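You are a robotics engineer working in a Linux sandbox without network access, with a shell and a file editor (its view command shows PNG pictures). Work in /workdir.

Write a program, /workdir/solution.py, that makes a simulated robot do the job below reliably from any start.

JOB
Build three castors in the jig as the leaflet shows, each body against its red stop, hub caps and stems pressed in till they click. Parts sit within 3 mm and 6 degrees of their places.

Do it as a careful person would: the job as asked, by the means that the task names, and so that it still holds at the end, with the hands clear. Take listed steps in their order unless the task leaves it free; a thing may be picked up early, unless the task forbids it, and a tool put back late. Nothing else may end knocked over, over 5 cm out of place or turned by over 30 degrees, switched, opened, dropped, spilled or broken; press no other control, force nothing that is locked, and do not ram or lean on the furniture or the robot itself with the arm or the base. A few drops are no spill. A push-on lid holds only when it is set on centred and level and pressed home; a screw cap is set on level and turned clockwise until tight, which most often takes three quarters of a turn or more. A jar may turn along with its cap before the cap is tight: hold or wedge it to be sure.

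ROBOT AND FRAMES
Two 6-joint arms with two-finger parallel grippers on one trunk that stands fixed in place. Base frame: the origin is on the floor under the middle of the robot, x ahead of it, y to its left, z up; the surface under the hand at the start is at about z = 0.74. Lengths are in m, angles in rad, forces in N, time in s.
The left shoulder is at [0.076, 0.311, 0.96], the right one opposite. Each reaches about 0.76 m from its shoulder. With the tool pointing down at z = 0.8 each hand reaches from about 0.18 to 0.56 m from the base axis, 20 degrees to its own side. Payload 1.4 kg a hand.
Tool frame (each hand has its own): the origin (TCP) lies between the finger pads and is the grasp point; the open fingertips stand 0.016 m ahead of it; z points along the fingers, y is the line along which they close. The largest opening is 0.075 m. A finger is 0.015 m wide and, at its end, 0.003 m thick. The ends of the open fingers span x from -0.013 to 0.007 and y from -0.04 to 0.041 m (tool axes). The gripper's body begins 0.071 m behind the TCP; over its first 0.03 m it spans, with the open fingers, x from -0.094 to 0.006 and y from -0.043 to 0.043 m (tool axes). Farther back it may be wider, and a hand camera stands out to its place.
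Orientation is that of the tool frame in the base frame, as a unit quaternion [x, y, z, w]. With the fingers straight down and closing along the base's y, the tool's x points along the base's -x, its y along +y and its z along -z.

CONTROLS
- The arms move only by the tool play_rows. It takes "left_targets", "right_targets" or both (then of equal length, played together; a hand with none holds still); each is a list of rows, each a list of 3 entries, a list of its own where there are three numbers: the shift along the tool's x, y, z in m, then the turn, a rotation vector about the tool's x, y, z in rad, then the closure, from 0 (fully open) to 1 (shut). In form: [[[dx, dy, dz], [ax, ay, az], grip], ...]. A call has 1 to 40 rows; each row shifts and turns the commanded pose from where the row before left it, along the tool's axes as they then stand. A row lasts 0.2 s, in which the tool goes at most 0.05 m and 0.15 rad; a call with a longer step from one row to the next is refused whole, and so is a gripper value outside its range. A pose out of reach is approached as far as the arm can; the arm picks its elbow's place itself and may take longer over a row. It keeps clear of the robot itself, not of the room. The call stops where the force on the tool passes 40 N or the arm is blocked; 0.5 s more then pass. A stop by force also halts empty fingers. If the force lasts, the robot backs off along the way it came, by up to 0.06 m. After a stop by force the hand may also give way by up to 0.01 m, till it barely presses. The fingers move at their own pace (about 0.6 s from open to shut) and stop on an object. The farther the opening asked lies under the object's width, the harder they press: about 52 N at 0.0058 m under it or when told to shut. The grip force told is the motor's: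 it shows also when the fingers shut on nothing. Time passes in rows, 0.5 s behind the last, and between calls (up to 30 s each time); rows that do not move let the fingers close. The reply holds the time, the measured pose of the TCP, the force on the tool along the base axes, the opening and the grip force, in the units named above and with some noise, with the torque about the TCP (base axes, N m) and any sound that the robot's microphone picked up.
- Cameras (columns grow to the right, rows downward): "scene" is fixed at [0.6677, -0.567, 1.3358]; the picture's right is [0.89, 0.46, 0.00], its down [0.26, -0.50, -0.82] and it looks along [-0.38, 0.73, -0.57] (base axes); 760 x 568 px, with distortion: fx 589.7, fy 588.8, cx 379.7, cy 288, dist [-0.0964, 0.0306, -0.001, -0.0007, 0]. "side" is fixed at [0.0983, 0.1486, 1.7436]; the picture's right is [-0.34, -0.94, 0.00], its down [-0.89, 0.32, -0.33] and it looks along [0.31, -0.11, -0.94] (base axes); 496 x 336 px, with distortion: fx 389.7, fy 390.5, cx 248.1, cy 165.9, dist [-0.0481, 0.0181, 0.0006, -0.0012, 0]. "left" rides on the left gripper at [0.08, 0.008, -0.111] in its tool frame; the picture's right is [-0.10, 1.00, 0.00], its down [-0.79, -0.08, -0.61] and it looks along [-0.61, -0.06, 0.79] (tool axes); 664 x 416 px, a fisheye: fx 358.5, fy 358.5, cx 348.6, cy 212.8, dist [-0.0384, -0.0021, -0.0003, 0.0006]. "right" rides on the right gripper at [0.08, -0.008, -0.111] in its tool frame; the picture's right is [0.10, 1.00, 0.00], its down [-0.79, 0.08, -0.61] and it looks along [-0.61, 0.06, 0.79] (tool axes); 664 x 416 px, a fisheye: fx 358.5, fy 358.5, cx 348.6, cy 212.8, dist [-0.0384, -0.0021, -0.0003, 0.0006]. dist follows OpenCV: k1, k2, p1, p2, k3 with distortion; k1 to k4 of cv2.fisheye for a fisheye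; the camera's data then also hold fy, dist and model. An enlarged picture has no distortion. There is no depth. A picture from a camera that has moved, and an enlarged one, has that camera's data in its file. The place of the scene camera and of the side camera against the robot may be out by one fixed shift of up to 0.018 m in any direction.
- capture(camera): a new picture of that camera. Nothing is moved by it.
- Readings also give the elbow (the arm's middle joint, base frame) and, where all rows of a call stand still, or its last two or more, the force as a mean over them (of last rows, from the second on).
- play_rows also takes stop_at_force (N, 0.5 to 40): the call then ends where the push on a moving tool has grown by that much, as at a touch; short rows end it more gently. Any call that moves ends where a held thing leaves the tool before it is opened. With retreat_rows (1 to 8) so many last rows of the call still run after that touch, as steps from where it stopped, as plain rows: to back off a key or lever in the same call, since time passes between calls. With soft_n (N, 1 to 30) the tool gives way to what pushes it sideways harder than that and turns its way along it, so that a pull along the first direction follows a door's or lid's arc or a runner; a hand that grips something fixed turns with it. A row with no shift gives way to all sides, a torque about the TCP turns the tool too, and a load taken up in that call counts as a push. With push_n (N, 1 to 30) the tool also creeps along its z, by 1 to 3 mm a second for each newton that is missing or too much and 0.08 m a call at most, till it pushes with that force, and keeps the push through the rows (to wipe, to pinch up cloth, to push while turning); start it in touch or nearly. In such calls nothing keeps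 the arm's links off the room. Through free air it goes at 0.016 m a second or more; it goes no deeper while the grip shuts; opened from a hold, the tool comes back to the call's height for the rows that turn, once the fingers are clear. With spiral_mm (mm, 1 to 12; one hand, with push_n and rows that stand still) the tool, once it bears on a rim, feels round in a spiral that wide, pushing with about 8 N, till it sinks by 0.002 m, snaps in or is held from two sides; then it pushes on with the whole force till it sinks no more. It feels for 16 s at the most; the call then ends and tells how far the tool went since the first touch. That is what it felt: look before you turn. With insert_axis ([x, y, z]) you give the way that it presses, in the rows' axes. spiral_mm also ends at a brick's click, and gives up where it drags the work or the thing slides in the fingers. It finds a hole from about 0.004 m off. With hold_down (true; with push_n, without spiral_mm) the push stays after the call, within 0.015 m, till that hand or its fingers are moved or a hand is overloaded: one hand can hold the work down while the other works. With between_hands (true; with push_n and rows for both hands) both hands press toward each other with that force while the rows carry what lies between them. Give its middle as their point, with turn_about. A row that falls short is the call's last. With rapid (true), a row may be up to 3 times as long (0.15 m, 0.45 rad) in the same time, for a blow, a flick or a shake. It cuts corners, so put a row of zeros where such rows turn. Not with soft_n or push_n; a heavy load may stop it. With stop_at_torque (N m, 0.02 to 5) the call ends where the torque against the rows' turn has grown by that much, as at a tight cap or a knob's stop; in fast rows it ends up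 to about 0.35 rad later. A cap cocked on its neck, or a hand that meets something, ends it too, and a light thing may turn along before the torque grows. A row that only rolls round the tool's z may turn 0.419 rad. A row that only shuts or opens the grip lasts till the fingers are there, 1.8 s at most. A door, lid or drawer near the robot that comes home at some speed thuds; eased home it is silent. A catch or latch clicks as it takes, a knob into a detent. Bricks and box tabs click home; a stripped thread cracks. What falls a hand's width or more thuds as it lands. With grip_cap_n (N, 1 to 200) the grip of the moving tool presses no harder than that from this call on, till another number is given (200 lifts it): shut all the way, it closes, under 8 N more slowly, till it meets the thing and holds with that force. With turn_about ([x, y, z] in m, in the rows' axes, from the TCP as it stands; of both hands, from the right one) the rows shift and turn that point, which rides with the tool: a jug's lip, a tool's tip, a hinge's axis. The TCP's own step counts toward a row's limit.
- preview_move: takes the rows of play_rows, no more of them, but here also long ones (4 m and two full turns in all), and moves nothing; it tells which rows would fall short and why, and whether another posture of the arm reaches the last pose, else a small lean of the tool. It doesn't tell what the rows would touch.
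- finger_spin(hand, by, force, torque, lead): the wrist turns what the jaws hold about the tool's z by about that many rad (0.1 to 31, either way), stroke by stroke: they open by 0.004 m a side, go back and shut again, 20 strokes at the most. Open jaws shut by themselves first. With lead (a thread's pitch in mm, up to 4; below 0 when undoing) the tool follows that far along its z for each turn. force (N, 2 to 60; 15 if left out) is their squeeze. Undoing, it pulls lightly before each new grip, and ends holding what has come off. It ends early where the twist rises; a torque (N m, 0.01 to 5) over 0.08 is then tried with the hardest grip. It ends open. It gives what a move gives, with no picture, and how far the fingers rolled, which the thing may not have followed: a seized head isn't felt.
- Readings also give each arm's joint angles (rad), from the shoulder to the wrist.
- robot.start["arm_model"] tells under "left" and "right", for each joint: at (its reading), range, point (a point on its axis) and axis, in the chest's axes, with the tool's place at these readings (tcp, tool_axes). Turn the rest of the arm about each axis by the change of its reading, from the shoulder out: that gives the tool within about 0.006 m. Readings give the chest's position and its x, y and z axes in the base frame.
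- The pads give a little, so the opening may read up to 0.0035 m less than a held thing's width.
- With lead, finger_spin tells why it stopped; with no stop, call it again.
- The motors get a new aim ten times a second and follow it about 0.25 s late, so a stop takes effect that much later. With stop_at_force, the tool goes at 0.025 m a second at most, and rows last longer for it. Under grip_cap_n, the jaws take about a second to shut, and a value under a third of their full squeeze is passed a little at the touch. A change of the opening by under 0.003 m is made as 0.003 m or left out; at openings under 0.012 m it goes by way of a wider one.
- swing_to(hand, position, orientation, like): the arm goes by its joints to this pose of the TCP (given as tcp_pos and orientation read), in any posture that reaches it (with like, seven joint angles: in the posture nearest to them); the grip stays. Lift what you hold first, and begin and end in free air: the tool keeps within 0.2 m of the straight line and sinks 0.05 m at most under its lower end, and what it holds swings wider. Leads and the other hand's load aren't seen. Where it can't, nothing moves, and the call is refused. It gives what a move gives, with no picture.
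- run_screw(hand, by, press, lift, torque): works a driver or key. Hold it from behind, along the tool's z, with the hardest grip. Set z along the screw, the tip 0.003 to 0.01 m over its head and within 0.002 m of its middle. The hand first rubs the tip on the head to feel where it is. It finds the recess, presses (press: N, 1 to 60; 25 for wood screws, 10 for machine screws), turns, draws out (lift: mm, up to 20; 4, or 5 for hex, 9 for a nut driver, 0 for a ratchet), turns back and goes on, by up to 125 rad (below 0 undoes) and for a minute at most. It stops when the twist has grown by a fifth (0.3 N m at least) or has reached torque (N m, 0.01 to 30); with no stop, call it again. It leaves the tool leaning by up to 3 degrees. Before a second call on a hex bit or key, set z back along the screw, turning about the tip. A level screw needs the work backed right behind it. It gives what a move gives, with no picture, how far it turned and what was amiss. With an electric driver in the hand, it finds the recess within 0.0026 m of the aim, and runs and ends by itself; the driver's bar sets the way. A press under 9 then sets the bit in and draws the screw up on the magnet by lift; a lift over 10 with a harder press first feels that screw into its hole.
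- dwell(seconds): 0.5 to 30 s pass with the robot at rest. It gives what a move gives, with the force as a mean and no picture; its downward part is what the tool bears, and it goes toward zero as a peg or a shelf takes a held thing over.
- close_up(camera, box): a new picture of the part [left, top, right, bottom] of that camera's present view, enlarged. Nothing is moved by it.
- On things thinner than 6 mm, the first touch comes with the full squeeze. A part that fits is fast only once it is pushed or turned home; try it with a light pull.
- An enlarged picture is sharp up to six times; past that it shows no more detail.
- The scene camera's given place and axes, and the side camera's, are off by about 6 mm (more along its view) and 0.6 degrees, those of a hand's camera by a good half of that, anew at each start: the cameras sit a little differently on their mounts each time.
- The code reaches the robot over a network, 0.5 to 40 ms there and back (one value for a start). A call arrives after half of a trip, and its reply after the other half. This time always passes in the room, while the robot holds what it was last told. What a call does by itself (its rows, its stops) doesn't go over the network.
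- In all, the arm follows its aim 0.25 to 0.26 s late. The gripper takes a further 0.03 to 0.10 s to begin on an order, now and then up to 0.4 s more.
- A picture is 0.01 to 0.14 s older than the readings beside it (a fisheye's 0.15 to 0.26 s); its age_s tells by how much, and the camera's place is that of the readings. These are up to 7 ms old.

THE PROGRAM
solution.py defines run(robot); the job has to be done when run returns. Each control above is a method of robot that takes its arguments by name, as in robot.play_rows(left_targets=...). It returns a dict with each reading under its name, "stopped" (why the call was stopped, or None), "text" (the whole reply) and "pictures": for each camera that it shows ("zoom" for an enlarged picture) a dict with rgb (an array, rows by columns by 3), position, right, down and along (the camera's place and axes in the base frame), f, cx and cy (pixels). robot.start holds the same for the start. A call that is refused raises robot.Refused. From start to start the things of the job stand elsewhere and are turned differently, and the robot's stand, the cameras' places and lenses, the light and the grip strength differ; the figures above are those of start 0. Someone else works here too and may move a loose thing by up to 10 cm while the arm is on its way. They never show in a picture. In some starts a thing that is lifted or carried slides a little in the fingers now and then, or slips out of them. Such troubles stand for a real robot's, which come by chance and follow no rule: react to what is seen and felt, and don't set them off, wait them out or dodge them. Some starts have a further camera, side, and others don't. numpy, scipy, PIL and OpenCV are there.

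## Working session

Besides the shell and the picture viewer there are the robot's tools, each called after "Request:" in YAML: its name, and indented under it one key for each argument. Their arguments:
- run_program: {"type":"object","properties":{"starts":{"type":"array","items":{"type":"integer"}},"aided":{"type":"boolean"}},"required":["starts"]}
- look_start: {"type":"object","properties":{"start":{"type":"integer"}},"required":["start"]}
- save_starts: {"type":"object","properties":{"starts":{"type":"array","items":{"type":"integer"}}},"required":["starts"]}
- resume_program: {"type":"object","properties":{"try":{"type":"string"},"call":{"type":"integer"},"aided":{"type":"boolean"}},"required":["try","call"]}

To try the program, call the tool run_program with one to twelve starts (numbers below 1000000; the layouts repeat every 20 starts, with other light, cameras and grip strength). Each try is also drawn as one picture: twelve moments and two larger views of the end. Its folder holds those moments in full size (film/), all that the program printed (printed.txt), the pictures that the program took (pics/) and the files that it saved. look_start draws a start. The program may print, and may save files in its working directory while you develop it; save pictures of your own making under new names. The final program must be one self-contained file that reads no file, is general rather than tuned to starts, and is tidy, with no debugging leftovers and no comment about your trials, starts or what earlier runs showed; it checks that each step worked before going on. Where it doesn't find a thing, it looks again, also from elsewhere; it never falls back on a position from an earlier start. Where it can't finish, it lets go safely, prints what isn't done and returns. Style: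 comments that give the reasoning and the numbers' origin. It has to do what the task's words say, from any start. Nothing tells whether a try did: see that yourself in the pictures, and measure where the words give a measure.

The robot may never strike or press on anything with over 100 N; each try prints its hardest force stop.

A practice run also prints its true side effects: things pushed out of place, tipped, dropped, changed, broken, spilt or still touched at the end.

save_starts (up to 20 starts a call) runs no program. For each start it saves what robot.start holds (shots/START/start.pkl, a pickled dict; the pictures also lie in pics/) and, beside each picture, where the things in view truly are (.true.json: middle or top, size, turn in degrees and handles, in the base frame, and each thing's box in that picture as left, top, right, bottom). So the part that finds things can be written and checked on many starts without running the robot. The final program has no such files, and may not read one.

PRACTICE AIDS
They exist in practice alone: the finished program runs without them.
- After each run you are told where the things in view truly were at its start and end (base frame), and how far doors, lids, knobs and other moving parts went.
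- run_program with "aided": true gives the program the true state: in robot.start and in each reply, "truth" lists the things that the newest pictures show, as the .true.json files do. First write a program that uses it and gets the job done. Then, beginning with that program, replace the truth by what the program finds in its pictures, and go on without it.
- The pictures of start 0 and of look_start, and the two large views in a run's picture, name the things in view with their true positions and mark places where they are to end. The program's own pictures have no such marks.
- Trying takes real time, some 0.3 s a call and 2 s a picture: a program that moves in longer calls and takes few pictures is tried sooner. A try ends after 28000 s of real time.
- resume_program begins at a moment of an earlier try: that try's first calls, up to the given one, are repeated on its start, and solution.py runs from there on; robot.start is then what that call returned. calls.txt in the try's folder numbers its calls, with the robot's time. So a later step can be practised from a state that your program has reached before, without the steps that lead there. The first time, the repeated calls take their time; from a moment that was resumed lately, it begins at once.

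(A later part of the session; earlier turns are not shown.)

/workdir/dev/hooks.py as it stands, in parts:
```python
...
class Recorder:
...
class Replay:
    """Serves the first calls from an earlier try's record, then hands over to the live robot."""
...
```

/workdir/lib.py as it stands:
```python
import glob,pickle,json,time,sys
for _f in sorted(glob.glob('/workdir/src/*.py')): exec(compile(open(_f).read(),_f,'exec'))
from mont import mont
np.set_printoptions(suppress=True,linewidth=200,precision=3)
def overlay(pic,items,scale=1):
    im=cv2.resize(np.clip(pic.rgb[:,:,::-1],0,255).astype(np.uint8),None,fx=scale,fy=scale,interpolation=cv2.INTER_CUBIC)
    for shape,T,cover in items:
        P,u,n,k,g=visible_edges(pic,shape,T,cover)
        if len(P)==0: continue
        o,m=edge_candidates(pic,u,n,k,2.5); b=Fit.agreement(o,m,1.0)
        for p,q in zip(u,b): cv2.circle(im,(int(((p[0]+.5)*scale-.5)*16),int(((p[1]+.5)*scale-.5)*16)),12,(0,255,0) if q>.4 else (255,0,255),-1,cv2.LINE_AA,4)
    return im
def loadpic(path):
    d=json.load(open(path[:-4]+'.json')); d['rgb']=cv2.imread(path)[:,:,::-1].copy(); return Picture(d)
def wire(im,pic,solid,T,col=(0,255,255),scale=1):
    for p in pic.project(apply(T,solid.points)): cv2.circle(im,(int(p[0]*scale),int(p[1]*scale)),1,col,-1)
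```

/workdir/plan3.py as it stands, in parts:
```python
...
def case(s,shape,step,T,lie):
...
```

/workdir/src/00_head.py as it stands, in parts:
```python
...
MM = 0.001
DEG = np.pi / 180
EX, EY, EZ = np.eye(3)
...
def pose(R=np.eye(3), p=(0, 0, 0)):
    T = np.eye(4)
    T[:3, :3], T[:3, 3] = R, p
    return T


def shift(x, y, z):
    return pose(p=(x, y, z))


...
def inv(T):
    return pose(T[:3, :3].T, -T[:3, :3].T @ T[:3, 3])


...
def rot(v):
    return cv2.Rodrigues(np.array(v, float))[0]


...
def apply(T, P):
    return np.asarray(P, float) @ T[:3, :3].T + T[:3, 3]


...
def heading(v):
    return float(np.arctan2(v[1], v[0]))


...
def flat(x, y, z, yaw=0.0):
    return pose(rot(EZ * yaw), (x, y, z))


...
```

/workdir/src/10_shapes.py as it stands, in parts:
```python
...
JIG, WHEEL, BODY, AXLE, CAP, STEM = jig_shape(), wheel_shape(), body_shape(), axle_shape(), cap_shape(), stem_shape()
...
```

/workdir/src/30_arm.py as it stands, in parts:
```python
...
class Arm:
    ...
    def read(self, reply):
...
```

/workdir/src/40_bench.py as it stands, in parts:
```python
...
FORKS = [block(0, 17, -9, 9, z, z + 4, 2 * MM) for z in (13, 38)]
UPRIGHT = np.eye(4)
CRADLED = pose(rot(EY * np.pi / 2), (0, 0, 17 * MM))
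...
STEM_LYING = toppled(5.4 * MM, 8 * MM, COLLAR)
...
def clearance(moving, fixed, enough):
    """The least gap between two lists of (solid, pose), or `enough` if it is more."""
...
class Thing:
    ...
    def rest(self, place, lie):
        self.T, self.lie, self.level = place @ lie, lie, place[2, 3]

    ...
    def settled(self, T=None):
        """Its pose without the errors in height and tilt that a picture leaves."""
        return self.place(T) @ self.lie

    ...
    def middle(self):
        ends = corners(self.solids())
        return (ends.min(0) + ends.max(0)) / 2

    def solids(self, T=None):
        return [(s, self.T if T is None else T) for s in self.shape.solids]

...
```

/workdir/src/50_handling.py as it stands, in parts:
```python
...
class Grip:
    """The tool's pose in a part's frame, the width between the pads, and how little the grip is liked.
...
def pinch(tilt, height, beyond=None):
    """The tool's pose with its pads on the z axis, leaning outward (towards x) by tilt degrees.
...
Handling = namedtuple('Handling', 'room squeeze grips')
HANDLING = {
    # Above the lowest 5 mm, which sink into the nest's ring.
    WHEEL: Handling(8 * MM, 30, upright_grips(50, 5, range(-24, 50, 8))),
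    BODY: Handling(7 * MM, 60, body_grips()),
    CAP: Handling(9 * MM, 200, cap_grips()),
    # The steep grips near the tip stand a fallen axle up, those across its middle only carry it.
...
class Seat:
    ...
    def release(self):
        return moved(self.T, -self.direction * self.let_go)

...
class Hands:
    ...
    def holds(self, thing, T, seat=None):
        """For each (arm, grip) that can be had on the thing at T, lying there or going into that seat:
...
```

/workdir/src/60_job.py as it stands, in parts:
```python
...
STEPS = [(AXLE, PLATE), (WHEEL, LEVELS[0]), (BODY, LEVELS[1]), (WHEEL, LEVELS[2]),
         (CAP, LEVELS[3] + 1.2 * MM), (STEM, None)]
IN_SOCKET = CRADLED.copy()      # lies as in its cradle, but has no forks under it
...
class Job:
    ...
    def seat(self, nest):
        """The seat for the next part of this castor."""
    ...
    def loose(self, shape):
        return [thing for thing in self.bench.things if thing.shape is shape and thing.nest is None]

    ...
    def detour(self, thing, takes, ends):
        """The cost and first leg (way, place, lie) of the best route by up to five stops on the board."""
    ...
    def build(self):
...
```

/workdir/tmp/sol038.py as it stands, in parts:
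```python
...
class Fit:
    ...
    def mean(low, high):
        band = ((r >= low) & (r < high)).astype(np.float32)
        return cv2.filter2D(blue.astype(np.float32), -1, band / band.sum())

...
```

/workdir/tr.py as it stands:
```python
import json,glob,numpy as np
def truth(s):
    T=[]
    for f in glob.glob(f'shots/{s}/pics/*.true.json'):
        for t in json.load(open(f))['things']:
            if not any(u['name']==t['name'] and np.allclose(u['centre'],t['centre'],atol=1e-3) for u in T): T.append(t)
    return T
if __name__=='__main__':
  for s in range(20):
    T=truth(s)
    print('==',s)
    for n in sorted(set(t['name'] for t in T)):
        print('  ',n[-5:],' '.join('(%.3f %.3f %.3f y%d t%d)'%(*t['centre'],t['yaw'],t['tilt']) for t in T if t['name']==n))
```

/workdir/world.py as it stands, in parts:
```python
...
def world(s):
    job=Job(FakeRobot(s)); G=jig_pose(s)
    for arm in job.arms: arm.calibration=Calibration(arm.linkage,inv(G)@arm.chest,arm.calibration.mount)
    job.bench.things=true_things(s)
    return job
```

```bash
cd /workdir; ls runs/043_start113/pics | tail -22; cat src/55_lookout.py; cat src/60_job.py
```

```text
566_left.json
566_left.png
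567_zoom.json
567_zoom.png
569_left.json
569_left.png
570_zoom.json
570_zoom.png
572_left.json
572_left.png
573_zoom.json
573_zoom.png
575_left.json
575_left.png
576_zoom.json
576_zoom.png
578_zoom.json
578_zoom.png
585_left.json
585_left.png
586_zoom.json
586_zoom.png

# ---------------------------------------------------------------- looking round

COUNTS = {WHEEL: 6, BODY: 3, CAP: 3, STEM: 3, AXLE: 3}
# Where each hand looks to see its half of the bench: x and y in mm, azimuth and slant in degrees.
ROUND = {'right': ((-110, -300, 30, 15), (60, -300, -20, 25), (-40, -170, 0, 10)),
         'left': ((-110, -60, -30, 10), (90, -40, 20, 30), (90, 210, -20, 20), (-100, 210, 20, 5))}


class Lookout:
    """Finds the jig and the parts with the hands' cameras."""

    def __init__(self, robot, bench, hands):
        self.robot, self.bench, self.hands = robot, bench, hands
        self.view = None

    def glimpses(self):
        """The pictures of the start, and then new ones from either hand, turned this way and that."""
        yield self.robot.start['pictures']
        for outward, arm in itertools.product((0, -25, 25), self.bench.arms):
            arm.get_in_step()
            arm.follow([arm.linkage.drawn_in(outward * DEG)])
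            yield arm.call('capture', camera=arm.side)['pictures']

    def locate_jig(self):
        """A first guess of the jig's place from whichever camera shows it best."""
        for pictures in self.glimpses():
            fits = [(find_jig(p, p.read_pose), p) for p in map(Picture, pictures.values())]
            fit, picture = max(fits, key=lambda f: f[0].share**2 * f[0].count)
            if fit.share > 0.5:
                break
        else:
            raise Trouble('the jig is not to be seen')
        T = picture.read_pose @ fit.T
        jig = flat(*T[:2, 3], TABLE_Z + BOARD, heading(T[:3, 0]))
        for arm in self.bench.arms:
            arm.calibration = Calibration(arm.linkage, inv(jig) @ arm.chest, arm.calibration.mount)

    def viewpoint(self, arm, target, distance, azimuth=0.0, slant=15 * DEG, unlike=None):
        """Cost and angles of a pose that shows the target in the clear band over the fingertips, about as wished
        and, if it can be, from 35 degrees beside the view that the place `unlike` gives."""
        sight = np.array([-np.sin(20 * DEG), 0, np.cos(20 * DEG)])
        obstacles = self.bench.obstacles(arm, others=False)
        options = []
        for turn, tilt in itertools.product(np.arange(-120, 121, 15) * DEG, np.arange(-30, 51, 8) * DEG):
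            R = rot(EZ * turn) @ rot(-EY * tilt) @ FINGERS_DOWN
            tool = pose(R, target - R @ (sight * distance + arm.calibration.mount[:3, 3]))
            a = arm.solve(tool, 0.15)
            if a is not None and arm.linkage.off_body(a) > 15 * MM:
                alike = 0 if unlike is None else max(0, 35 * DEG - norm(R @ sight - unit(target - unlike)))
                options.append((wrap(turn - azimuth)**2 + 6 * (tilt + 20 * DEG - slant)**2 + 40 * alike**2, a, tool))
        for cost, a, tool in sorted(options, key=lambda o: o[0]):
            if tool[2, 3] > 0.11 and clearance(self.bench.hand(arm, tool, WIDEST), obstacles, 0.025) >= 0.025:
                return cost, a
        return np.inf, None

    def look(self, target, azimuth=0.0, slant=25 * DEG, distance=0.27, arms=None, unlike=None):
        """A view of the target from the hand that suits best, or None. Shut, the fingers hide least."""
        options = [(*self.viewpoint(arm, target, distance, azimuth, slant, unlike), arm)
                   for arm in arms or self.bench.arms]
        _, a, arm = min(options, key=lambda o: o[0] + 0.6 * (o[2] is not self.hands.working))
        if a is None:
            return None
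        self.hands.use(arm)
        self.bench.travel(arm, a, 0.0)
        self.view = View(self.bench, arm)
        return self.view

    def calibrate(self, arm):
        """Finds the camera's place on the hand by the fingers, and the arm's errors by the jig."""
        self.hands.use(arm)
        calibration, own = arm.calibration, np.sign(arm.linkage.foot[1])
        for target in ((-0.03, 0, 0), (-0.06, own * 0.08, 0), (-0.1, own * 0.15, 0)):
            a = self.viewpoint(arm, np.array(target), 0.30, slant=25 * DEG)[1]
            if a is None:
                continue
            self.bench.travel(arm, a, WIDEST)
            view = View(self.bench, arm)
            view.pictures.append(view.take(apply(view.camera @ inv(calibration.mount), OPEN_FINGERS.samples[:, :3])))
            mount = calibration.mount
            fingers = Fit(view.pictures, OPEN_FINGERS, inv(mount), adjoint(mount) @ spread(3.5 * MM, 0.3 * DEG))
            jig = find_jig(view.pictures[0], view.pictures[0].read_pose, view.hand)
            note('fingers', view, fingers, gap(mount, inv(fingers.T)) * 1e3)  # DEV
            note('jig', view, jig)  # DEV
            if fingers.share > 0.5 and jig.share > 0.55:
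                back = adjoint(fingers.T)
                calibration.sightings.clear()
                calibration.set_mount(inv(fingers.T), back @ (fingers.cov + spread(0.2 * MM, 0.1 * DEG)**2) @ back.T)
                view.anchor(jig, learn=True)
                return
        raise Trouble(f'the {arm.side} camera does not show the jig')

    def confirm(self, thing):
        """Whether a doubtful find is borne out by a close-up, for which the hand goes nearer if need be.

        Clutter bears an outline out to 0.45 at most, a part to 0.55 and more."""
        if self.view is None or not self.view.shows(thing):
            self.look(thing.middle(), slant=30 * DEG)
        first = self.view
        if first is None:
            return False
        clear = clearness(first.enlarged(thing).resting(thing, 4 * MM))
        note('confirm', thing.shape.name, clear, thing.T[:3, 3].round(3) * 1e3)  # DEV
        if clear > 0.56:
            return True
        thing.T = thing.settled()
        guesses = first.guesses(thing)
        note('guess', clearness(guesses[0]), guesses[0].seen[:3, 3] * 1e3, guesses[0].seen[:3, 2])  # DEV
        if clearness(guesses[0]) < 0.38:
            return False
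        # One view leaves the tilt and the distance in doubt; a guess has to hold from another side too.
        thing.T = guesses[0].seen
        second = self.look(thing.middle(), unlike=first.camera[:3, 3]) or first
        pairs = []
        for fits, own, other in ((second.guesses(thing), second, first), (guesses, first, second)):
            across = [other.refit(thing, fit) for fit in fits]
            pairs += [(fit, own.refit(thing, fit)) for fit in across]
        best = max(pairs, key=lambda pair: clearness(*pair))
        thing.lean(best[1].seen)
        note('stereo', clearness(*best), clearness(best[0]), clearness(best[1]), thing.middle() * 1e3, thing.T[:3, 2], any(thing.lie is l for l, _ in LIES[thing.shape]))  # DEV
        return clearness(*best) > 0.5

    def missing(self, shape):
        return COUNTS[shape] - sum(thing.shape is shape for thing in self.bench.things)

    def find(self, views, shapes, area=SEARCHED):
        """Adds to the bench what is missing of these shapes and shows in the views."""
        views, bench = [view for view in views if view is not None], self.bench
        for shape in shapes:
            for lie, yaws in LIES[shape]:
                doubts = 0
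                for clear, thing in candidates(bench, views, shape, lie, yaws, area) if self.missing(shape) else []:
                    if self.missing(shape) and doubts < 3 and bench.vacant(thing.middle()):
                        if clear > 0.72 and bench.has_room(thing) or self.confirm(thing) and bench.has_room(thing):
                            bench.things.append(thing)
                        else:
                            doubts += 1

    def search(self, shapes, rounds=3):
        """Looks over the whole bench; while something is missing, again from other sides."""
        for turn, more in ((0, 0), (-45, 15), (45, 15))[:rounds]:
            if not any(self.missing(shape) for shape in shapes):
                break
            views = []
            for arm in self.bench.arms[::-1]:
                if not arm.calibration.sightings:
                    self.calibrate(arm)
                for x, y, azimuth, slant in ROUND[arm.side]:
                    target = np.array([x, y, 0]) * MM
                    views.append(self.look(target, (azimuth + turn) * DEG, (slant + more) * DEG, 0.28, [arm]))
            self.find(views, shapes)

    def search_near(self, shape, where):
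        """A part that was moved or dropped is within some 12 cm of where it was. Behind a castor,
        it shows only from the side."""
        x, y = np.clip(where[:2], (-0.17, -0.36), (0.15, 0.3))
        area = np.add.outer(where[:2], (-0.13, 0.13)).ravel()
        for sides in (((0.04, -25, 25), (-0.03, 25, 10)), ((0.05, -80, 20),), ((0.05, 80, 20),)):
            if self.missing(shape):
                self.find([self.look(np.array([x + dx, y, 0]), azimuth * DEG, slant * DEG, 0.29)
                           for dx, azimuth, slant in sides], [shape], area)

# ---------------------------------------------------------------- the job

# The leaflet's order, and the height at which each part ends over the board.
LEVELS = np.cumsum([NEST_FLOOR, WHEEL_HEIGHT, BODY_HEIGHT, WHEEL_HEIGHT])
AXLE_TIP = PLATE + AXLE_LENGTH
STEPS = [(AXLE, PLATE), (WHEEL, LEVELS[0]), (BODY, LEVELS[1]), (WHEEL, LEVELS[2]),
         (CAP, LEVELS[3] + 1.2 * MM), (STEM, None)]
IN_SOCKET = CRADLED.copy()      # lies as in its cradle, but has no forks under it
# Where parts may be set down between two grips (mm): the strip before the jig, which both arms reach, and its sides.
STRIP = [(x, y) for y in (-40, -90, 10, 60, -130, 110) for x in (-115, -145)]
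SIDES = [(-10, -205), (-50, -205), (40, -205), (-20, 210), (-90, 210)]
REGRIP = 2      # the cost of such a stop


class Job:
    def __init__(self, robot):
        self.arms = [Arm(robot, side) for side in ('left', 'right')]
        self.bench = Bench(self.arms)
        self.hands = Hands(self.bench)
        self.lookout = Lookout(robot, self.bench, self.hands)
        self.castors, self.faults = [[], [], []], []
        self.started = None        # a part that was left at the nest and has yet to be seen home
        self.clicks_before, self.pushes, self.searches = 0, 0, Counter()

    def seat(self, nest):
        """The seat for the next part of this castor."""
        castor = self.castors[nest]
        shape, level = STEPS[len(castor)]
        if shape is STEM:
            return Socket(castor[2])
        T = flat(0, (nest - 1) * PITCH, level)
        if shape is AXLE:
            return Seat(T, -EZ, NEST_FLOOR - PLATE, 1.5 * MM)
        # The first wheel is let go with the fingertips just over the ring, and sinks the last 2.5 mm.
        # The body goes down turned 4 degrees away from its stop, lest it land on it.
        seat = Seat(T, -EZ, AXLE_TIP - level, (2 if shape is WHEEL else 1.4) * MM,
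                    let_go=2.5 * MM * (len(castor) == 1), turn=-4 * DEG * (shape is BODY))
        seat.target[:2] = apply(castor[0].T, EZ * AXLE_LENGTH)[:2]
        return seat

    def loose(self, shape):
        return [thing for thing in self.bench.things if thing.shape is shape and thing.nest is None]

    def clicked(self):
        return sum(arm.clicks for arm in self.arms) > self.clicks_before

    # -- getting a part within reach

    def free_spots(self, thing):
        others = [item for t in self.bench.standing() if t is not thing for item in t.solids() + t.forks()]
        spots = [np.array([x, y, 0]) * MM for x, y in (SIDES + STRIP if thing.shape is BODY else STRIP + SIDES)]
        return [spot for spot in spots if clearance([(drum(40, 0, 20), shift(*spot))], others, 0.02) >= 0.02][:5]

    def places(self, thing):
        """The ways to set the thing down on a free spot, each as a level frame and a lie."""
        lies = {AXLE: [UPRIGHT, AXLE_LYING], STEM: [STEM_LYING]}.get(thing.shape, [UPRIGHT])
        if thing.T[2, 2] < 0.7:
            lies += {BODY: [BODY_ON_SIDE, BODY_FLIPPED], CAP: [CAP_ON_SIDE, CAP_FLIPPED]}.get(thing.shape, [])
        return [(flat(*spot, yaw) @ shift(*-corners(thing.solids(lie)).mean(0)[:2], 0), lie)
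                for lie in lies for spot in self.free_spots(thing)
                for yaw in (np.arange(0, 360, 30) * DEG if abs(lie[2, 2]) < 0.7 or thing.shape is BODY else [0])]

    def detour(self, thing, takes, ends):
        """The cost and first leg (way, place, lie) of the best route by up to five stops on the board."""
        hands = self.hands
        stops = [(hands.holds(thing, place @ lie), place, lie) for place, lie in self.places(thing)]
        rests = [hands.transfer(holds, ends).cost for holds, _, _ in stops]
        between = np.array([[hands.transfer(a, b).cost + REGRIP for b, _, _ in stops] for a, _, _ in stops])
        for _ in range(4 if stops else 0):
            rests = np.minimum(rests, (between + rests).min(1))
        legs = [(hands.transfer(takes, holds), place, lie) for holds, place, lie in stops]
        return cheapest([(leg[0].cost + REGRIP + rest, *leg) for leg, rest in zip(legs, rests)]) or (np.inf,)

    def choose(self, shape, nest):
        """The part that is easiest to bring to the nest, and the way. If none has a good one, one is moved first."""
        hands, seat = self.hands, self.seat(nest)
        for _ in range(8):
            loose = [(t, hands.holds(t, t.settled()), hands.holds(t, seat.release(), seat)) for t in self.loose(shape)]
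            way, thing = min(((hands.transfer(takes, ends), t) for t, takes, ends in loose), key=lambda o: o[0].cost)
            note('ways', shape.name, nest, way.cost, way.arm and way.arm.side, len(loose))  # DEV
            # Costs over 7 come from a joint near its end or a tight squeeze between neighbours.
            route = cheapest([(*self.detour(t, takes, ends), t) for t, takes, ends in loose if way.cost > 7])
            route = route or (np.inf,)
            if way.cost < route[0]:
                return thing, way
            if route[0] == np.inf:
                break
            _, way, place, lie, thing = route
            note('detour', route[0], way.arm.side, thing.T[:3, 3] * 1e3, place[:3, 3] * 1e3, heading(place[:3, 0]) / DEG, lie is UPRIGHT)  # DEV
            hands.pick(thing, way)
            hands.set_down(way.arm, way.leave, place, lie)
        raise Trouble(f'no {shape.name} can be brought to the nest')

    # -- fitting a part

    def insert(self, shape, nest):
        bench, hands, castor = self.bench, self.hands, self.castors[nest]
        if not self.loose(shape) and self.searches[shape] < 2:
            self.searches[shape] += 1
            self.lookout.search([shape])
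        if not self.loose(shape):
            raise Hopeless(f'no {shape.name} is to be found')
        thing, way = self.choose(shape, nest)
        hands.pick(thing, way)
        self.clicks_before, self.pushes = sum(arm.clicks for arm in self.arms), 0
        arm, seat = way.arm, self.seat(nest)
        hands.hover(arm, way.leave, seat.approach)
        view = View(bench, arm)
        view.add(hands.surroundings(arm, seat))
        hands.look_at_held(arm, view)
        if castor:
            view.resting(castor[2 if shape is STEM else 0], 0.6 * MM, 2 * DEG)
        self.drive(arm, hands.enter(arm, self.seat(nest).seen_in(view), way.leave))

    def drive(self, arm, seat):
        """Takes a started part the rest of the way and lets go. Whether it sits is for the next look to tell."""
        self.started = arm.held
        if seat.depth > 10 * MM:
            self.hands.slide_home(arm, seat)
        if arm.held.shape is CAP and not self.clicked():
            self.hands.press(arm, seat)
        self.hands.let_go(arm)

    def look_at(self, nest, azimuth):
        return self.lookout.look(np.array([-0.015, (nest - 1) * PITCH, 0.04]), azimuth * DEG, 40 * DEG)

    def shortfall(self, nest, view):
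        """How far the started part is from home, or None if the view does not show it on its way in."""
        thing, castor, seat = self.started, self.castors[nest], self.seat(nest)
        lie = IN_SOCKET if thing.shape is STEM else UPRIGHT
        view.add(corners(thing.solids(seat.T) + [item for part in castor for item in part.solids()]))
        root = spread((0.8 + 1.2 * np.abs(seat.direction)) * MM, np.array([1.5, 1.5, 4]) * DEG)
        for short in np.arange(0, max(seat.depth - 3 * MM, MM), 6 * MM):
            fit = view.fit(thing, moved(seat.T, -seat.direction * short), root)
            off = apply(fit.seen, seat.mouth) - apply(seat.T, seat.mouth)
            short = -off @ seat.direction
            askew = norm(fit.seen[:3, 2] - seat.T[:3, 2])
            note('sitting', thing.shape.name, clearness(fit), off * 1e3, askew / DEG, gap(seat.T, fit.seen)[5] / DEG)  # DEV
            if clearness(fit) > 0.42 and norm(off + short * seat.direction) < 3.5 * MM and askew < 5 * DEG:
                # Pictures tell the height to a millimetre or so; whatever is stuck stands out by much more.
                short = short if short > 2.5 * MM else 0.0
                thing.rest(moved(seat.T, -seat.direction * short) @ inv(lie), lie)
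                for part in [thing] + castor[:3:2]:
                    view.resting(part, 0.7 * MM, 3 * DEG)
                return short
        return None

    def drive_again(self, nest):
        """Takes hold of a part that is stuck on its way in, where it is."""
        thing = self.started
        way = self.hands.way_to_hold(thing, thing.settled())
        self.hands.take_hold(thing, way)
        self.drive(way.arm, self.seat(nest))

    def advance(self, nest):
        """One try at getting the next part of this castor home. Says whether it is."""
        shape = STEPS[len(self.castors[nest])][0]
        if self.started is None:
            self.insert(shape, nest)
        thing, short = self.started, None
        for azimuth in (None, 0, -35):
            view = View(self.bench, self.hands.working) if azimuth is None else self.look_at(nest, azimuth)
            short = view and self.shortfall(nest, view)
            if short is not None:
                break
        else:
            raise Lost(thing)
        if shape is STEM:
            while self.pushes < 4 and not self.clicked():
                self.pushes += 1
                self.hands.clamp(thing, (0.6 if self.pushes % 2 else 1.5) * MM)
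        elif self.pushes < 3 and (not self.clicked() if shape is CAP else short > 0):
            self.pushes += 1
            self.drive_again(nest)
            return False
        if shape in (CAP, STEM) and not self.clicked():
            self.faults.append(f'the {shape.name} of castor {nest + 1} was not heard to click')
        elif shape not in (CAP, STEM) and short > 0:
            raise Hopeless('it sticks on its way in')
        thing.nest, self.started = nest, None
        self.castors[nest].append(thing)
        return True

    # -- when things go wrong

    def recover(self, trouble, nest):
        """Empties the hand safely, and finds again what has been lost."""
        hands, arm = self.hands, self.hands.working
        lost = trouble.thing if isinstance(trouble, Lost) else None
        arm.get_in_step()
        if arm.held is not None:
            thing, seat = arm.held, self.seat(nest)
            thing.T = arm.tool() @ arm.grasp
            off = apply(thing.T, seat.mouth) - seat.target
            if not hands.holding(arm):
                arm.held = None
                arm.rise(30 * MM)
                # A part that left the fingers over its seat may have dropped into it.
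                self.started, lost = (thing, None) if norm(np.cross(off, seat.direction)) < 10 * MM else (None, thing)
            elif off @ seat.direction > 2 * MM and norm(np.cross(off, seat.direction)) < 4 * MM:
                self.started = thing
                hands.let_go(arm)
            else:
                self.started = None
                self.put_aside(arm)
        if lost in self.bench.things:
            self.started = None if lost is self.started else self.started
            self.bench.things.remove(lost)
            self.lookout.search_near(lost.shape, lost.T[:3, 3])

    def put_aside(self, arm):
        """Sets the held part down on a free spot, lying as nearly as may be as it is held."""
        thing, options = arm.held, []
        thing.T = arm.tool() @ arm.grasp
        obstacles = self.bench.obstacles(arm, others=False)
        # The deep grip on a stem would bring the fingertips down before it.
        heights = (0, 3 * MM) if thing.shape is STEM else (0,)
        for (place, lie), turn, above in itertools.product(self.places(thing), np.arange(-60, 61, 30) * DEG, heights):
            tool = self.hands.bringing(arm, flat(0, 0, 0, turn) @ arm.tool(), moved(place @ lie, EZ * above))
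            cost = self.hands.hold_cost(arm, tool, arm.opening + 2 * RELEASE_ROOM, BEND_TO_TAKE, obstacles)
            if cost is not None:
                options.append((cost + 3 * norm(gap(arm.tool(), tool)[3:]), tool, place, lie))
        if options:
            return self.hands.set_down(arm, *cheapest(options)[1:])
        # Held too far askew for that, it is brought down as it is, and has to be found anew.
        for spot in self.free_spots(thing):
            tool = moved(arm.tool(), spot - thing.middle())
            tool[2, 3] += 2 * MM - corners(self.bench.hand(arm, tool, arm.opening))[:, 2].min()
            if self.hands.hold_cost(arm, tool, arm.opening + 2 * RELEASE_ROOM, BEND_TO_TAKE, obstacles) is not None:
                self.hands.hover(arm, tool, EZ * 25 * MM)
                arm.glide(tool, 4 * MM)
                self.hands.let_go(arm)
                raise Lost(thing)
        raise Hopeless(f'there is no place to put the {thing.shape.name} down')

    def add_part(self, nest):
        trouble, self.started = None, None
        for _ in range(12):
            try:
                if trouble is not None:
                    self.recover(trouble, nest)
                trouble = None
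                if self.advance(nest):
                    return
            except Hopeless:
                raise
            except Trouble as new:
                note('TROUBLE', repr(new))  # DEV
                trouble, arm = new, self.hands.working
                self.hands.failures[arm, arm.grip] += 0.3 if isinstance(new, Lost) else 1
        raise Hopeless(str(trouble or 'it does not stay in its place'))

    # -- the whole

    def build(self):
        self.lookout.locate_jig()
        self.hands.park(self.arms[0])
        self.lookout.search(list(COUNTS))
        for step, (shape, _) in enumerate(STEPS):
            for nest, castor in enumerate(self.castors):
                if len(castor) == step:
                    try:
                        self.add_part(nest)
                        note('DONE', shape.name, nest, self.hands.working.reply['time_s'])  # DEV
                    except Hopeless as trouble:
                        self.faults.append(f'castor {nest + 1} lacks its {shape.name} and all after it: {trouble}')
                        self.empty_hands()

    def swung(self, nest, home):
        """How far a finished castor's body has swung off its stop, told by the stem's middle; None if unseen.

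        The dark body shows badly between its wheels, the steel stem well."""
        stem = self.castors[nest][-1]
        swinging = np.r_[np.cross(EZ, STEM_IN_BODY[:3, 3]), EZ] * 4 * DEG
        for azimuth in (0, -35, 35):
            view = self.look_at(nest, azimuth)
            if view is not None:
                view.add(corners(stem.solids(home) + self.castors[nest][2].solids()))
                fit = view.fit(stem, home, np.c_[spread(0.8 * MM, 0.7 * DEG), swinging])
                off = apply(fit.seen, EZ * STEM_LENGTH / 2) - apply(home, EZ * STEM_LENGTH / 2)
                note('off stop', clearness(fit), off * 1e3, heading(fit.seen[:3, 2]) / DEG)  # DEV
                if clearness(fit) > 0.5:
                    stem.rest(fit.seen @ inv(IN_SOCKET), IN_SOCKET)
                    return off[1]
        return None

    def inspect(self):
        """A body may rebound from its stop as the vice opens, or be brushed by the work on its neighbour."""
        for nest, castor in enumerate(self.castors):
            home = flat(0, (nest - 1) * PITCH, LEVELS[1]) @ STEM_IN_BODY
            # Up to 1.3 mm come from the play on the axle, with the body on its stop; the task allows 3 mm.
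            for allowed in np.array([1.3, 1.3, 2, 3]) * MM if len(castor) == len(STEPS) else ():
                off = self.swung(nest, home)
                if off is not None and off < allowed:
                    break
                if off is None or allowed == 3 * MM:
                    self.faults.append(f'the body of castor {nest + 1} is not seen to be against its stop')
                    break
                # The next look tells whether it has helped. Beyond 4 mm a finger would come down on the stem.
                with suppress(Trouble):
                    if off < 4 * MM:
                        self.hands.square_up(castor[-1], home)
                    else:
                        self.hands.clamp(castor[-1], 0.6 * MM)

    def empty_hands(self):
        for arm in self.arms:
            if arm.held is not None and self.hands.holding(arm):
                with suppress(Lost):
                    self.put_aside(arm)
            arm.held = None

    def withdraw(self):
        if self.hands.working is not None:
            self.hands.park(self.hands.working)


def run(robot):
    job = Job(robot)
    stages = {'building the castors': job.build, 'the last check': job.inspect,
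              'putting down what is held': job.empty_hands, 'drawing the hands back': job.withdraw}
    for name, stage in stages.items():
        try:
            stage()
        except (Trouble, np.linalg.LinAlgError) as trouble:
            job.faults.append(f'{name}: {trouble}')
    for fault in job.faults:
        print('Not done:', fault)
```

```bash
cd /workdir; cat shp.py; cat world.py
```

```text
"""shp.py run cols size call... -> tmp/ov.png (raw pictures by call number)"""
exec(open('/workdir/ov.py').read().split("if __name__")[0])
ims=[];labs=[];cols,size=int(sys.argv[1]),int(sys.argv[2])
for a in sys.argv[3:]:
    if a.startswith('runs'): d=load(a); r=a; continue
    k=min(d['file'],key=lambda i:abs(i-int(a))); pic=loadpic(d['file'][k]); ims.append(overlay(pic,[],size/max(pic.rgb.shape[:2]))); labs.append('%s %d'%(r[-2:],k))
mont(ims,'tmp/ov.png',cols,1,labs)
exec(open('/workdir/lib.py').read())
from tr import truth
class FakeRobot:
    def __init__(s,n): s.start=pickle.load(open(f'/workdir/shots/{n}/start.pkl','rb'))
def jig_pose(s):
    b=[t for t in truth(s%20) if 'body' in t['name']]; yaw=np.radians(b[0]['yaw']+90)
    return flat(*(np.mean([t['centre'] for t in b],0)-rot(EZ*yaw)@[-0.02,-0.207,0])[:2],0.749,yaw)
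def true_things(s):
    G=jig_pose(s); out=[]
    for t in truth(s%20):
        p=apply(inv(G),t['centre']); yaw=np.radians(t['yaw'])-heading(G[:3,0])
        if 'axle' in t['name']:
            if t['tilt']>20: out.append(Thing(AXLE,flat(*p[:2],-BOARD,yaw+(np.pi/2 if np.sin(yaw+np.pi/2)<0 else -np.pi/2))@shift(-0.0313,0,0),AXLE_LYING))
            else: out.append(Thing(AXLE,flat(*p[:2],0 if p[2]>0.027 else -BOARD)))
        if 'wheel' in t['name']: out.append(Thing(WHEEL,flat(*p[:2],0 if p[2]>0.004 else -BOARD)))
        if 'body' in t['name']: out.append(Thing(BODY,flat(p[0]+0.01,p[1]+0.007,0)))
    out+=[Thing(CAP,flat(0.13,y*MM,0)) for y in(45,-15,-75)]+[Thing(STEM,flat(0.099,y*MM,0),CRADLED) for y in(151,206,261)]
    return out
def world(s):
    job=Job(FakeRobot(s)); G=jig_pose(s)
    for arm in job.arms: arm.calibration=Calibration(arm.linkage,inv(G)@arm.chest,arm.calibration.mount)
    job.bench.things=true_things(s)
    return job
```

```bash
cd /workdir; python3 shp.py 3 520 runs/043_start113 504 512 514 516 517 519
```

```text
(no output)
```

View /workdir/tmp/ov.png

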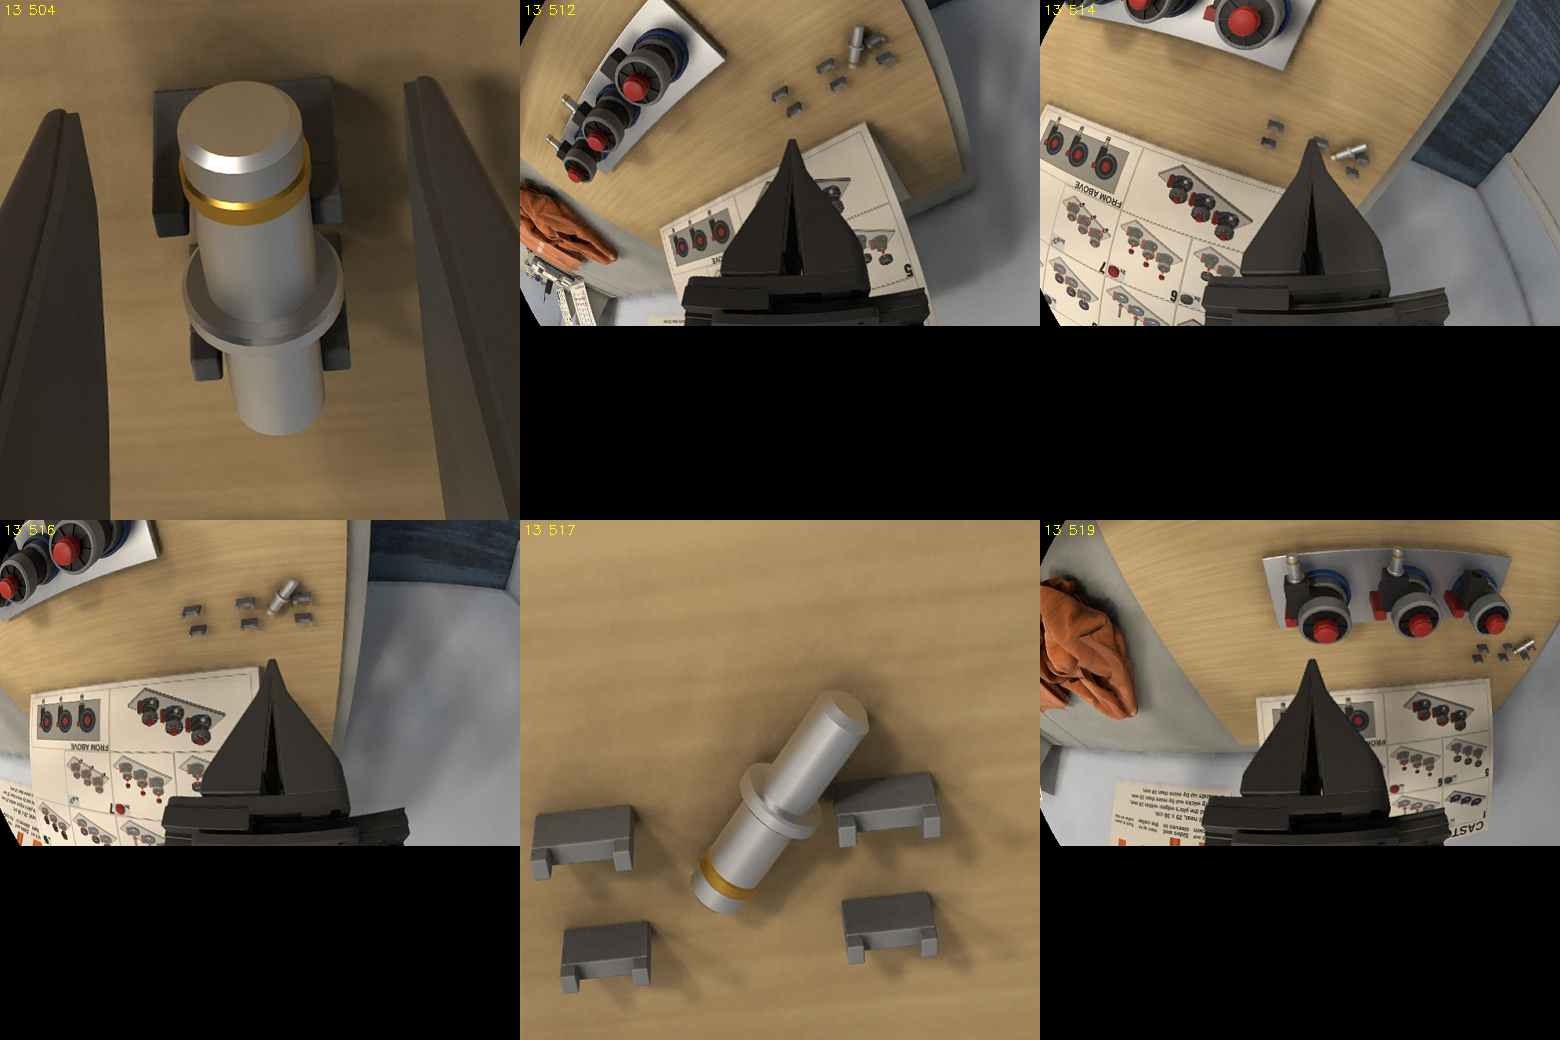

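```bash
cd /workdir; cat lib.py | head -20; cat build.sh; grep -n "STEM_LENGTH\|COLLAR\|STEM_PIN" src/10_shapes.py | head; grep -n "FINGER\b\|def hand_solids" -A3 src/10_shapes.py | head -60
```

```text
import glob,pickle,json,time,sys
for _f in sorted(glob.glob('/workdir/src/*.py')): exec(compile(open(_f).read(),_f,'exec'))
from mont import mont
np.set_printoptions(suppress=True,linewidth=200,precision=3)
def overlay(pic,items,scale=1):
    im=cv2.resize(np.clip(pic.rgb[:,:,::-1],0,255).astype(np.uint8),None,fx=scale,fy=scale,interpolation=cv2.INTER_CUBIC)
    for shape,T,cover in items:
        P,u,n,k,g=visible_edges(pic,shape,T,cover)
        if len(P)==0: continue
        o,m=edge_candidates(pic,u,n,k,2.5); b=Fit.agreement(o,m,1.0)
        for p,q in zip(u,b): cv2.circle(im,(int(((p[0]+.5)*scale-.5)*16),int(((p[1]+.5)*scale-.5)*16)),12,(0,255,0) if q>.4 else (255,0,255),-1,cv2.LINE_AA,4)
    return im
def loadpic(path):
    d=json.load(open(path[:-4]+'.json')); d['rgb']=cv2.imread(path)[:,:,::-1].copy(); return Picture(d)
def wire(im,pic,solid,T,col=(0,255,255),scale=1):
    for p in pic.project(apply(T,solid.points)): cv2.circle(im,(int(p[0]*scale),int(p[1]*scale)),1,col,-1)
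#!/bin/sh
# build.sh [experiment]  |  build.sh final
if [ "$1" = final ]; then cat src/*.py | grep -v '# DEV$' > solution.py
else cat src/*.py dev/hooks.py dev/$1.py > solution.py; fi
python3 -m py_compile solution.py
113:AXLE_LENGTH, WHEEL_HEIGHT, BODY_HEIGHT, CAP_HEIGHT, STEM_LENGTH = 63.4 * MM, 17 * MM, 18 * MM, 12 * MM, 46 * MM
114:STEM_PIN = 20 * MM         # the plain end, up to the collar, goes into the body
115:COLLAR = 23.6 * MM         # from the stem's outer end to its collar, which stands 2.5 mm proud of the shank
118:STEM_IN_BODY = pose(rot(EY * np.pi / 2), SOCKET + EX * (STEM_PIN - STEM_LENGTH))
227:FINGER = [(16, -6, 0, 2.0), (-13, -32.5, 0.4, 7.5), (-41, -60, 1.8, 18.5), (-50, -96, 2, 21), (-71, -96, 2.5, 25)]
228-FINGER_FRONT = 6
229-PADS = EZ * 12 * MM        # the middle of the pads
230-WIDEST = 75 * MM
--
235:             for z, back, pad, outside in FINGER]
236-    return [Solid(MM * np.vstack(rings[i:j]), pitch * MM) for i, j, pitch in ((0, 2, 2), (1, 3, 4), (2, 5, 6))]
237-
238-
--
245:def hand_solids(opening):
246-    """(solid, pose in the tool frame) for the whole hand."""
247-    return ([(s, shift(0, side * opening / 2, 0)) for side in (-1, 1) for s in FINGERS[side]]
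248-            + [(s, np.eye(4)) for s in PALM])
```

```bash
cd /workdir; grep -n "room" src/*.py | grep -v has_room | cut -c1-170
```

```text
src/20_vision.py:99:    # Seen at a grazing angle, glossy red mirrors the room and turns grey; so in close-ups any step counts a bit.
src/30_arm.py:95:    def room(self, a):
src/30_arm.py:220:    def solve(self, T, room=0.03):
src/30_arm.py:222:        return a if a is not None and self.linkage.room(a) > room else None
src/50_handling.py:72:# For each part: the room for the open fingers on each side, the squeeze in N, and the grips.
src/50_handling.py:73:Handling = namedtuple('Handling', 'room squeeze grips')
src/50_handling.py:188:        posture = 0.03 / linkage.room(a)**2 + 0.15 / (linkage.bend(a) - bend + 0.25)**2 + 0.15 * a[5]**2 + 0.5 * a[4]**2
src/50_handling.py:194:        (room, _, grips), bend, approach, found = HANDLING[thing.shape], BEND_TO_TAKE, FROM_ABOVE, {}
src/50_handling.py:196:            room, bend, approach, grips = RELEASE_ROOM, BEND_TO_FIT, seat.approach, [grip for grip in grips if grip.fit]
src/50_handling.py:200:                opening = min(grip.width + 2 * room, WIDEST)
src/50_handling.py:238:        room, arm.squeeze, _ = HANDLING[thing.shape]
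src/50_handling.py:242:        self.hover(arm, way.take, EZ * (over + 22 * MM), min(width + 2 * room, WIDEST))
src/50_handling.py:275:        arm.set_opening(arm.grip.width + 2 * HANDLING[thing.shape].room)
```

```bash
cd /workdir; cat > mc1.py <<'EOF'
exec(open('/workdir/plan3.py').read().split("if __name__")[0])
def setup(s,step):
    job=world(s)
    for k,(sh,_) in enumerate(STEPS[:step+1]):
        for nest in (0,1,2)[:2 if k==step else 3]:
            t=job.loose(sh)[0]; seat=job.seat(nest)
            t.rest(seat.T@inv(IN_SOCKET),IN_SOCKET) if sh is STEM else t.rest(seat.T,UPRIGHT); t.nest=nest; job.castors[nest].append(t)
    return job
if __name__=='__main__':
  s=int(sys.argv[1]); job=setup(s,5); H=job.hands
  forks=[(f,flat(.099,y,0)@CRADLED) for f in FORKS for y in(.151,.206,.261)]
  job.bench.fixtures+=forks
  t=job.loose(STEM)[0]; rng=np.random.default_rng(0)
  level = pose(rot(-EY * np.pi / 2))
  base=HANDLING[STEM]
  more=[Grip(shift(0, 0, z * MM) @ level @ flat(0, 0, 0, way) @ pinch(tilt, -3.8, 4), width, 3, fit=False) for z, width in ((3, 11), (42, 10)) for way in (0, np.pi) for tilt in range(-36, 55, 18)]
  var={'now':base,'r4':base._replace(room=4*MM),'r4+':Handling(4*MM,200,base.grips+more),'r3+':Handling(3*MM,200,base.grips+more),'r9+':Handling(9*MM,200,base.grips+more)}
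  cases=[flat(.130,.229,0,148*DEG)]
  while len(cases)<40:
    T=flat(rng.uniform(.07,.16),rng.uniform(.13,.29),0,rng.uniform(-np.pi,np.pi))@shift(-.023,0,0)
    if clearance(t.solids(T@STEM_LYING),forks,1*MM)>=0.2*MM: cases.append(T)
  res=[]
  for T in cases:
    t.rest(T,STEM_LYING); r=[]
    for k,v in var.items():
        HANDLING[STEM]=v; r.append(len(H.holds(t,t.settled())))
    res.append(r)
    if min(r)==0: print((t.middle()[:2]*1e3).round(),round(heading(T[:3,0])/DEG),r,flush=True)
  print(list(var),(np.array(res)>0).mean(0))
EOF
time python3 mc1.py 13
```

```text
[128. 173.] -165 [0, 1, 2, 2, 0]
[126. 191.] 179 [0, 0, 1, 1, 0]
['now', 'r4', 'r4+', 'r3+', 'r9+'] [0.95  0.975 1.    1.    0.95 ]
real	0m11.296s
user	0m11.426s
sys	0m0.040s
```

```bash
cd /workdir; grep -n "stem" runs/043_start113/log.txt | grep -v "fit o\|candidate" | head -30 | cut -c1-170; cat > t1.py <<'EOF'
exec(open('/workdir/plan3.py').read().split("if __name__")[0])
for h in (140,148,156):
    case(13,STEM,5,flat(.130,.229,0,h*DEG),STEM_LYING)
EOF
python3 t1.py; cat dev/hooks.py | head -70
```

```text
125: 41 confirm stem 0.76 [100. 261.  17.]
128: 42 confirm stem 0.76 [100. 206.  17.]
131: 43 confirm stem 0.76 [100. 151.  17.]
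680:409 ways stem 0 1.67 left 3
696:422    held o504_stem n 96 share 0.76 moved [-0.02  0.06  0.16] [ 0.2  -0.07  0.  ] 0.76
703:426    held o511_stem n 88 share 0.84 moved [ 0.2  -0.    0.28] [ 0.02 -0.1   0.  ] 0.84
708:429    held o515_stem n 92 share 0.83 moved [-0.   -0.01 -0.03] [-0.02 -0.01 -0.  ] 0.83
713:432    held o519_stem n 91 share 0.82 moved [-0.04  0.02 -0.05] [0.03 0.02 0.  ] 0.82
720:440 sitting stem 0.76 [-3.33 -1.21 -0.93] 0.89 0.02
735:454 DONE stem 0 741.30
736:454 ways stem 1 1.52 left 2
748:465    held o542_stem n 98 share 0.76 moved [-0.93  0.05  0.5 ] [-0.4  -0.12  0.  ] 0.76
755:469    held o549_stem n 92 share 0.79 moved [ 0.14 -0.02  0.25] [-0.   -0.09 -0.  ] 0.79
760:472    held o553_stem n 92 share 0.79 moved [ 0.05 -0.03  0.03] [ 0.02  0.01 -0.  ] 0.79
765:475    held o557_stem n 92 share 0.79 moved [0.1  0.02 0.11] [ 0.06 -0.02  0.  ] 0.79
772:483 sitting stem 0.74 [-2.61 -0.71 -0.91] 1.36 0.01
787:497 DONE stem 1 813.20
788:497 ways stem 2 1.47 left 1
845:517 confirm stem 0.69 [130. 229.   6.]
846:517 ways stem 2 inf None 1
847:517 TROUBLE Trouble('no stem can be brought to the nest')
848:517 ways stem 2 inf None 1
849:517 TROUBLE Trouble('no stem can be brought to the nest')
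850:517 ways stem 2 inf None 1
851:517 TROUBLE Trouble('no stem can be brought to the nest')
852:517 ways stem 2 inf None 1
853:517 TROUBLE Trouble('no stem can be brought to the nest')
854:517 ways stem 2 inf None 1
855:517 TROUBLE Trouble('no stem can be brought to the nest')
856:517 ways stem 2 inf None 1
13 stem [130. 229.] 140 [l ->[-127  -11] STEM_LYING yaw60 tilt 30/30] l3.2  4s
13 stem [130. 229.] 148 [l ->[-127  -11] STEM_LYING yaw60 tilt 30/30] l3.2  4s
13 stem [130. 229.] 156 [l ->[-103   31] STEM_LYING yaw-120 tilt 12/12] l3.0  4s

import pickle, time, traceback, os
np.set_printoptions(suppress=True, linewidth=200, precision=2)
LOG=[]; REC=[]; NPIC=[0]; OUT=os.environ.get('NOTE_DIR','.')
def say(*a):
    LOG.append('%3d '%len(REC)+' '.join(('%.2f'%x if isinstance(x,(float,np.floating)) else str(x)) for x in a))
def note(what,*a):
    if a and isinstance(a[0],View):
        view,fit=a[:2]; pic=fit.pictures[-1]; NPIC[0]+=1; name='o%03d_%s'%(NPIC[0],fit.shape.name)
        d=gap(fit.guess,fit.T)
        say('  ',what,name,'n',fit.count,'share',fit.share,'moved',d[:3]*1e3,d[3:]/DEG,*a[2:])
        FITS.append(dict(name=name,what=what,pics=[p.index for p in fit.pictures],guess=fit.guess,root=fit.root,T=fit.T,camera=view.camera,share=fit.share,
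                         cover=[(SOLIDS.index(s) if s in SOLIDS else -1,T) for s,T in fit.cover]))
    else: say(what,*a)
FITS=[]; RESUME=None
SOLIDS=[s for sh in (JIG,WHEEL,BODY,AXLE,CAP,STEM) for s in sh.solids]+JIG.rings+FINGERS[-1]+FINGERS[1]+PALM+JIG.walls+[SLAB]
_pi=Picture.__init__
def _init(self,data):
    _pi(self,data); self.index=data.get('index')
Picture.__init__=_init
class Recorder:
    def __init__(self,robot): self._r=robot; self.start=robot.start; self.Refused=robot.Refused
    def __getattr__(self,name):
        def call(**kw):
            r=getattr(self._r,name)(**kw)
            for p in (r.get('pictures') or {}).values(): p['index']=len(REC)+1
            q={k:v for k,v in r.items() if k not in('pictures',)}
            q['pictures']={c:{k:v for k,v in p.items() if k!='rgb'} for c,p in (r.get('pictures') or {}).items()}
            REC.append((name,kw,q))
            if r.get('stopped'): say('STOPPED',r['stopped'])
            for line in r['text'].split('\n'):
                if ':' not in line or 'out of reach' in line or not line.startswith(('left','right','time','chest')):
                    if name not in('capture','close_up') and line.strip(): say('TEXT',line[:200])
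            return r
        return call
def finish(robot):
    open(OUT+'/log.txt','w').write('\n'.join(LOG)+'\n')
    pickle.dump(dict(start=robot.start,rec=REC,fits=FITS),open(OUT+'/rec.pkl','wb'))
def wrapped(main):
    def run(robot):
        r=Recorder(Replay(*RESUME,robot) if RESUME else robot); t0=time.process_time()
        try: main(r)
        except Exception:
            say(traceback.format_exc()); print(traceback.format_exc()[-900:])
        say('cpu',time.process_time()-t0); finish(r)
    return run
class Reached(BaseException): pass
class Replay:
    """Serves the first calls from an earlier try's record, then hands over to the live robot."""
    def __init__(self,folder,upto=None,live=None,stop=False):
        import glob,json
        d=pickle.load(open(folder+'/rec.pkl','rb')); self.start=d['start']; self.rec=d['rec'][:upto]; self.i=0; self.live=live; self.stop=stop
        self.Refused=live.Refused if live is not None else RuntimeError
        self.files=iter(d.get('files') or sorted((f for f in glob.glob(folder+'/pics/*.png') if not f.split('/')[-1].startswith('000')),key=lambda f:int(f.split('/')[-1].split('_')[0])))
    def __getattr__(self,name):
        def call(**kw):
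            if self.i>=len(self.rec):
                if self.live is None: raise Reached()
                return getattr(self.live,name)(**kw)
            n,k,q=self.rec[self.i]; self.i+=1
            assert n==name,('replay',self.i,n,name)
            q=dict(q); q['pictures']={c:dict(p,file=f,rgb=cv2.imread(f)[:,:,::-1].copy()) for (c,p),f in zip(q['pictures'].items(),self.files)}
            return q
        return call
```

```bash
cd /workdir; cat > rp.py <<'EOF'
"""rp.py run call : replays offline, leaves JOB"""
import glob,sys
for _f in sorted(glob.glob('/workdir/src/*.py'))+['/workdir/dev/hooks.py']: exec(compile(open(_f).read(),_f,'exec'))
def replay(run,call):
    global JOB
    r=Recorder(Replay('/workdir/'+run,call)); JOB=Job(r)
    try: JOB.build()
    except Reached: pass
    return JOB
EOF
cat > t2.py <<'EOF'
exec(open('/workdir/rp.py').read())
class Stop(BaseException): pass
old=Job.choose
def choose(self,shape,nest):
    if len(REC)>=517: raise Stop()
    return old(self,shape,nest)
Job.choose=choose
try: replay('runs/043_start113',518)
except Stop: pass
t=JOB.loose(STEM)[0]; H=JOB.hands
print(t.T, t.lie is STEM_LYING, heading(t.T[:3,2])/DEG)
for s,T in JOB.bench.fixtures[-6:]: print(apply(T,s.middle)*1e3)
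print(len(H.holds(t,t.settled())))
pickle.dump(dict(T=t.T,forks=[T for s,T in JOB.bench.fixtures[-6:]],chest=[a.calibration.chest for a in JOB.arms]),open('tmp/c113.pkl','wb'))
base=HANDLING[STEM]; level = pose(rot(-EY * np.pi / 2))
more=[Grip(shift(0, 0, z * MM) @ level @ flat(0, 0, 0, way) @ pinch(tilt, -3.8, 4), width, 3, fit=False) for z, width in ((3, 11), (42, 10)) for way in (0, np.pi) for tilt in range(-36, 55, 18)]
var={'now':base,'r4':base._replace(room=4*MM),'r4+':Handling(4*MM,200,base.grips+more),'r3+':Handling(3*MM,200,base.grips+more),'r9+':Handling(9*MM,200,base.grips+more)}
for k,v in var.items():
    HANDLING[STEM]=v; h=H.holds(t,t.settled()); seat=JOB.seat(2)
    print(k,len(h),sorted(round(c[0],1) for c in h.values()), JOB.detour(t,h,H.holds(t,seat.release(),seat))[0])
EOF
time python3 t2.py
```

```text
[[-0.09 -0.59 -0.8   0.13]
 [ 0.07 -0.81  0.59  0.23]
 [-0.99 -0.    0.11  0.01]
 [ 0.    0.    0.    1.  ]] True 143.747788733627
[114.31 260.27   8.09]
[139.31 260.22   8.08]
[113.82 152.12   7.6 ]
[138.82 152.23   7.56]
[114.04 207.11   8.24]
[139.04 207.15   8.22]
0
now 0 [] inf
r4 4 [np.float64(2.6), np.float64(2.7), np.float64(3.0), np.float64(3.0)] 10.284339243586226
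r4+ 10 [np.float64(2.3), np.float64(2.3), np.float64(2.5), np.float64(2.5), np.float64(2.6), np.float64(2.6), np.float64(2.7), np.float64(2.7), np.float64(3.0), np.float64(3.0)] 9.993182571476362
r3+ 10 [np.float64(2.2), np.float64(2.3), np.float64(2.3), np.float64(2.4), np.float64(2.6), np.float64(2.6), np.float64(2.7), np.float64(2.7), np.float64(2.9), np.float64(2.9)] 9.855996916680112
r9+ 2 [np.float64(2.8), np.float64(2.8)] 11.267995466179975
real	1m35.953s
user	1m37.050s
sys	0m0.227s
```

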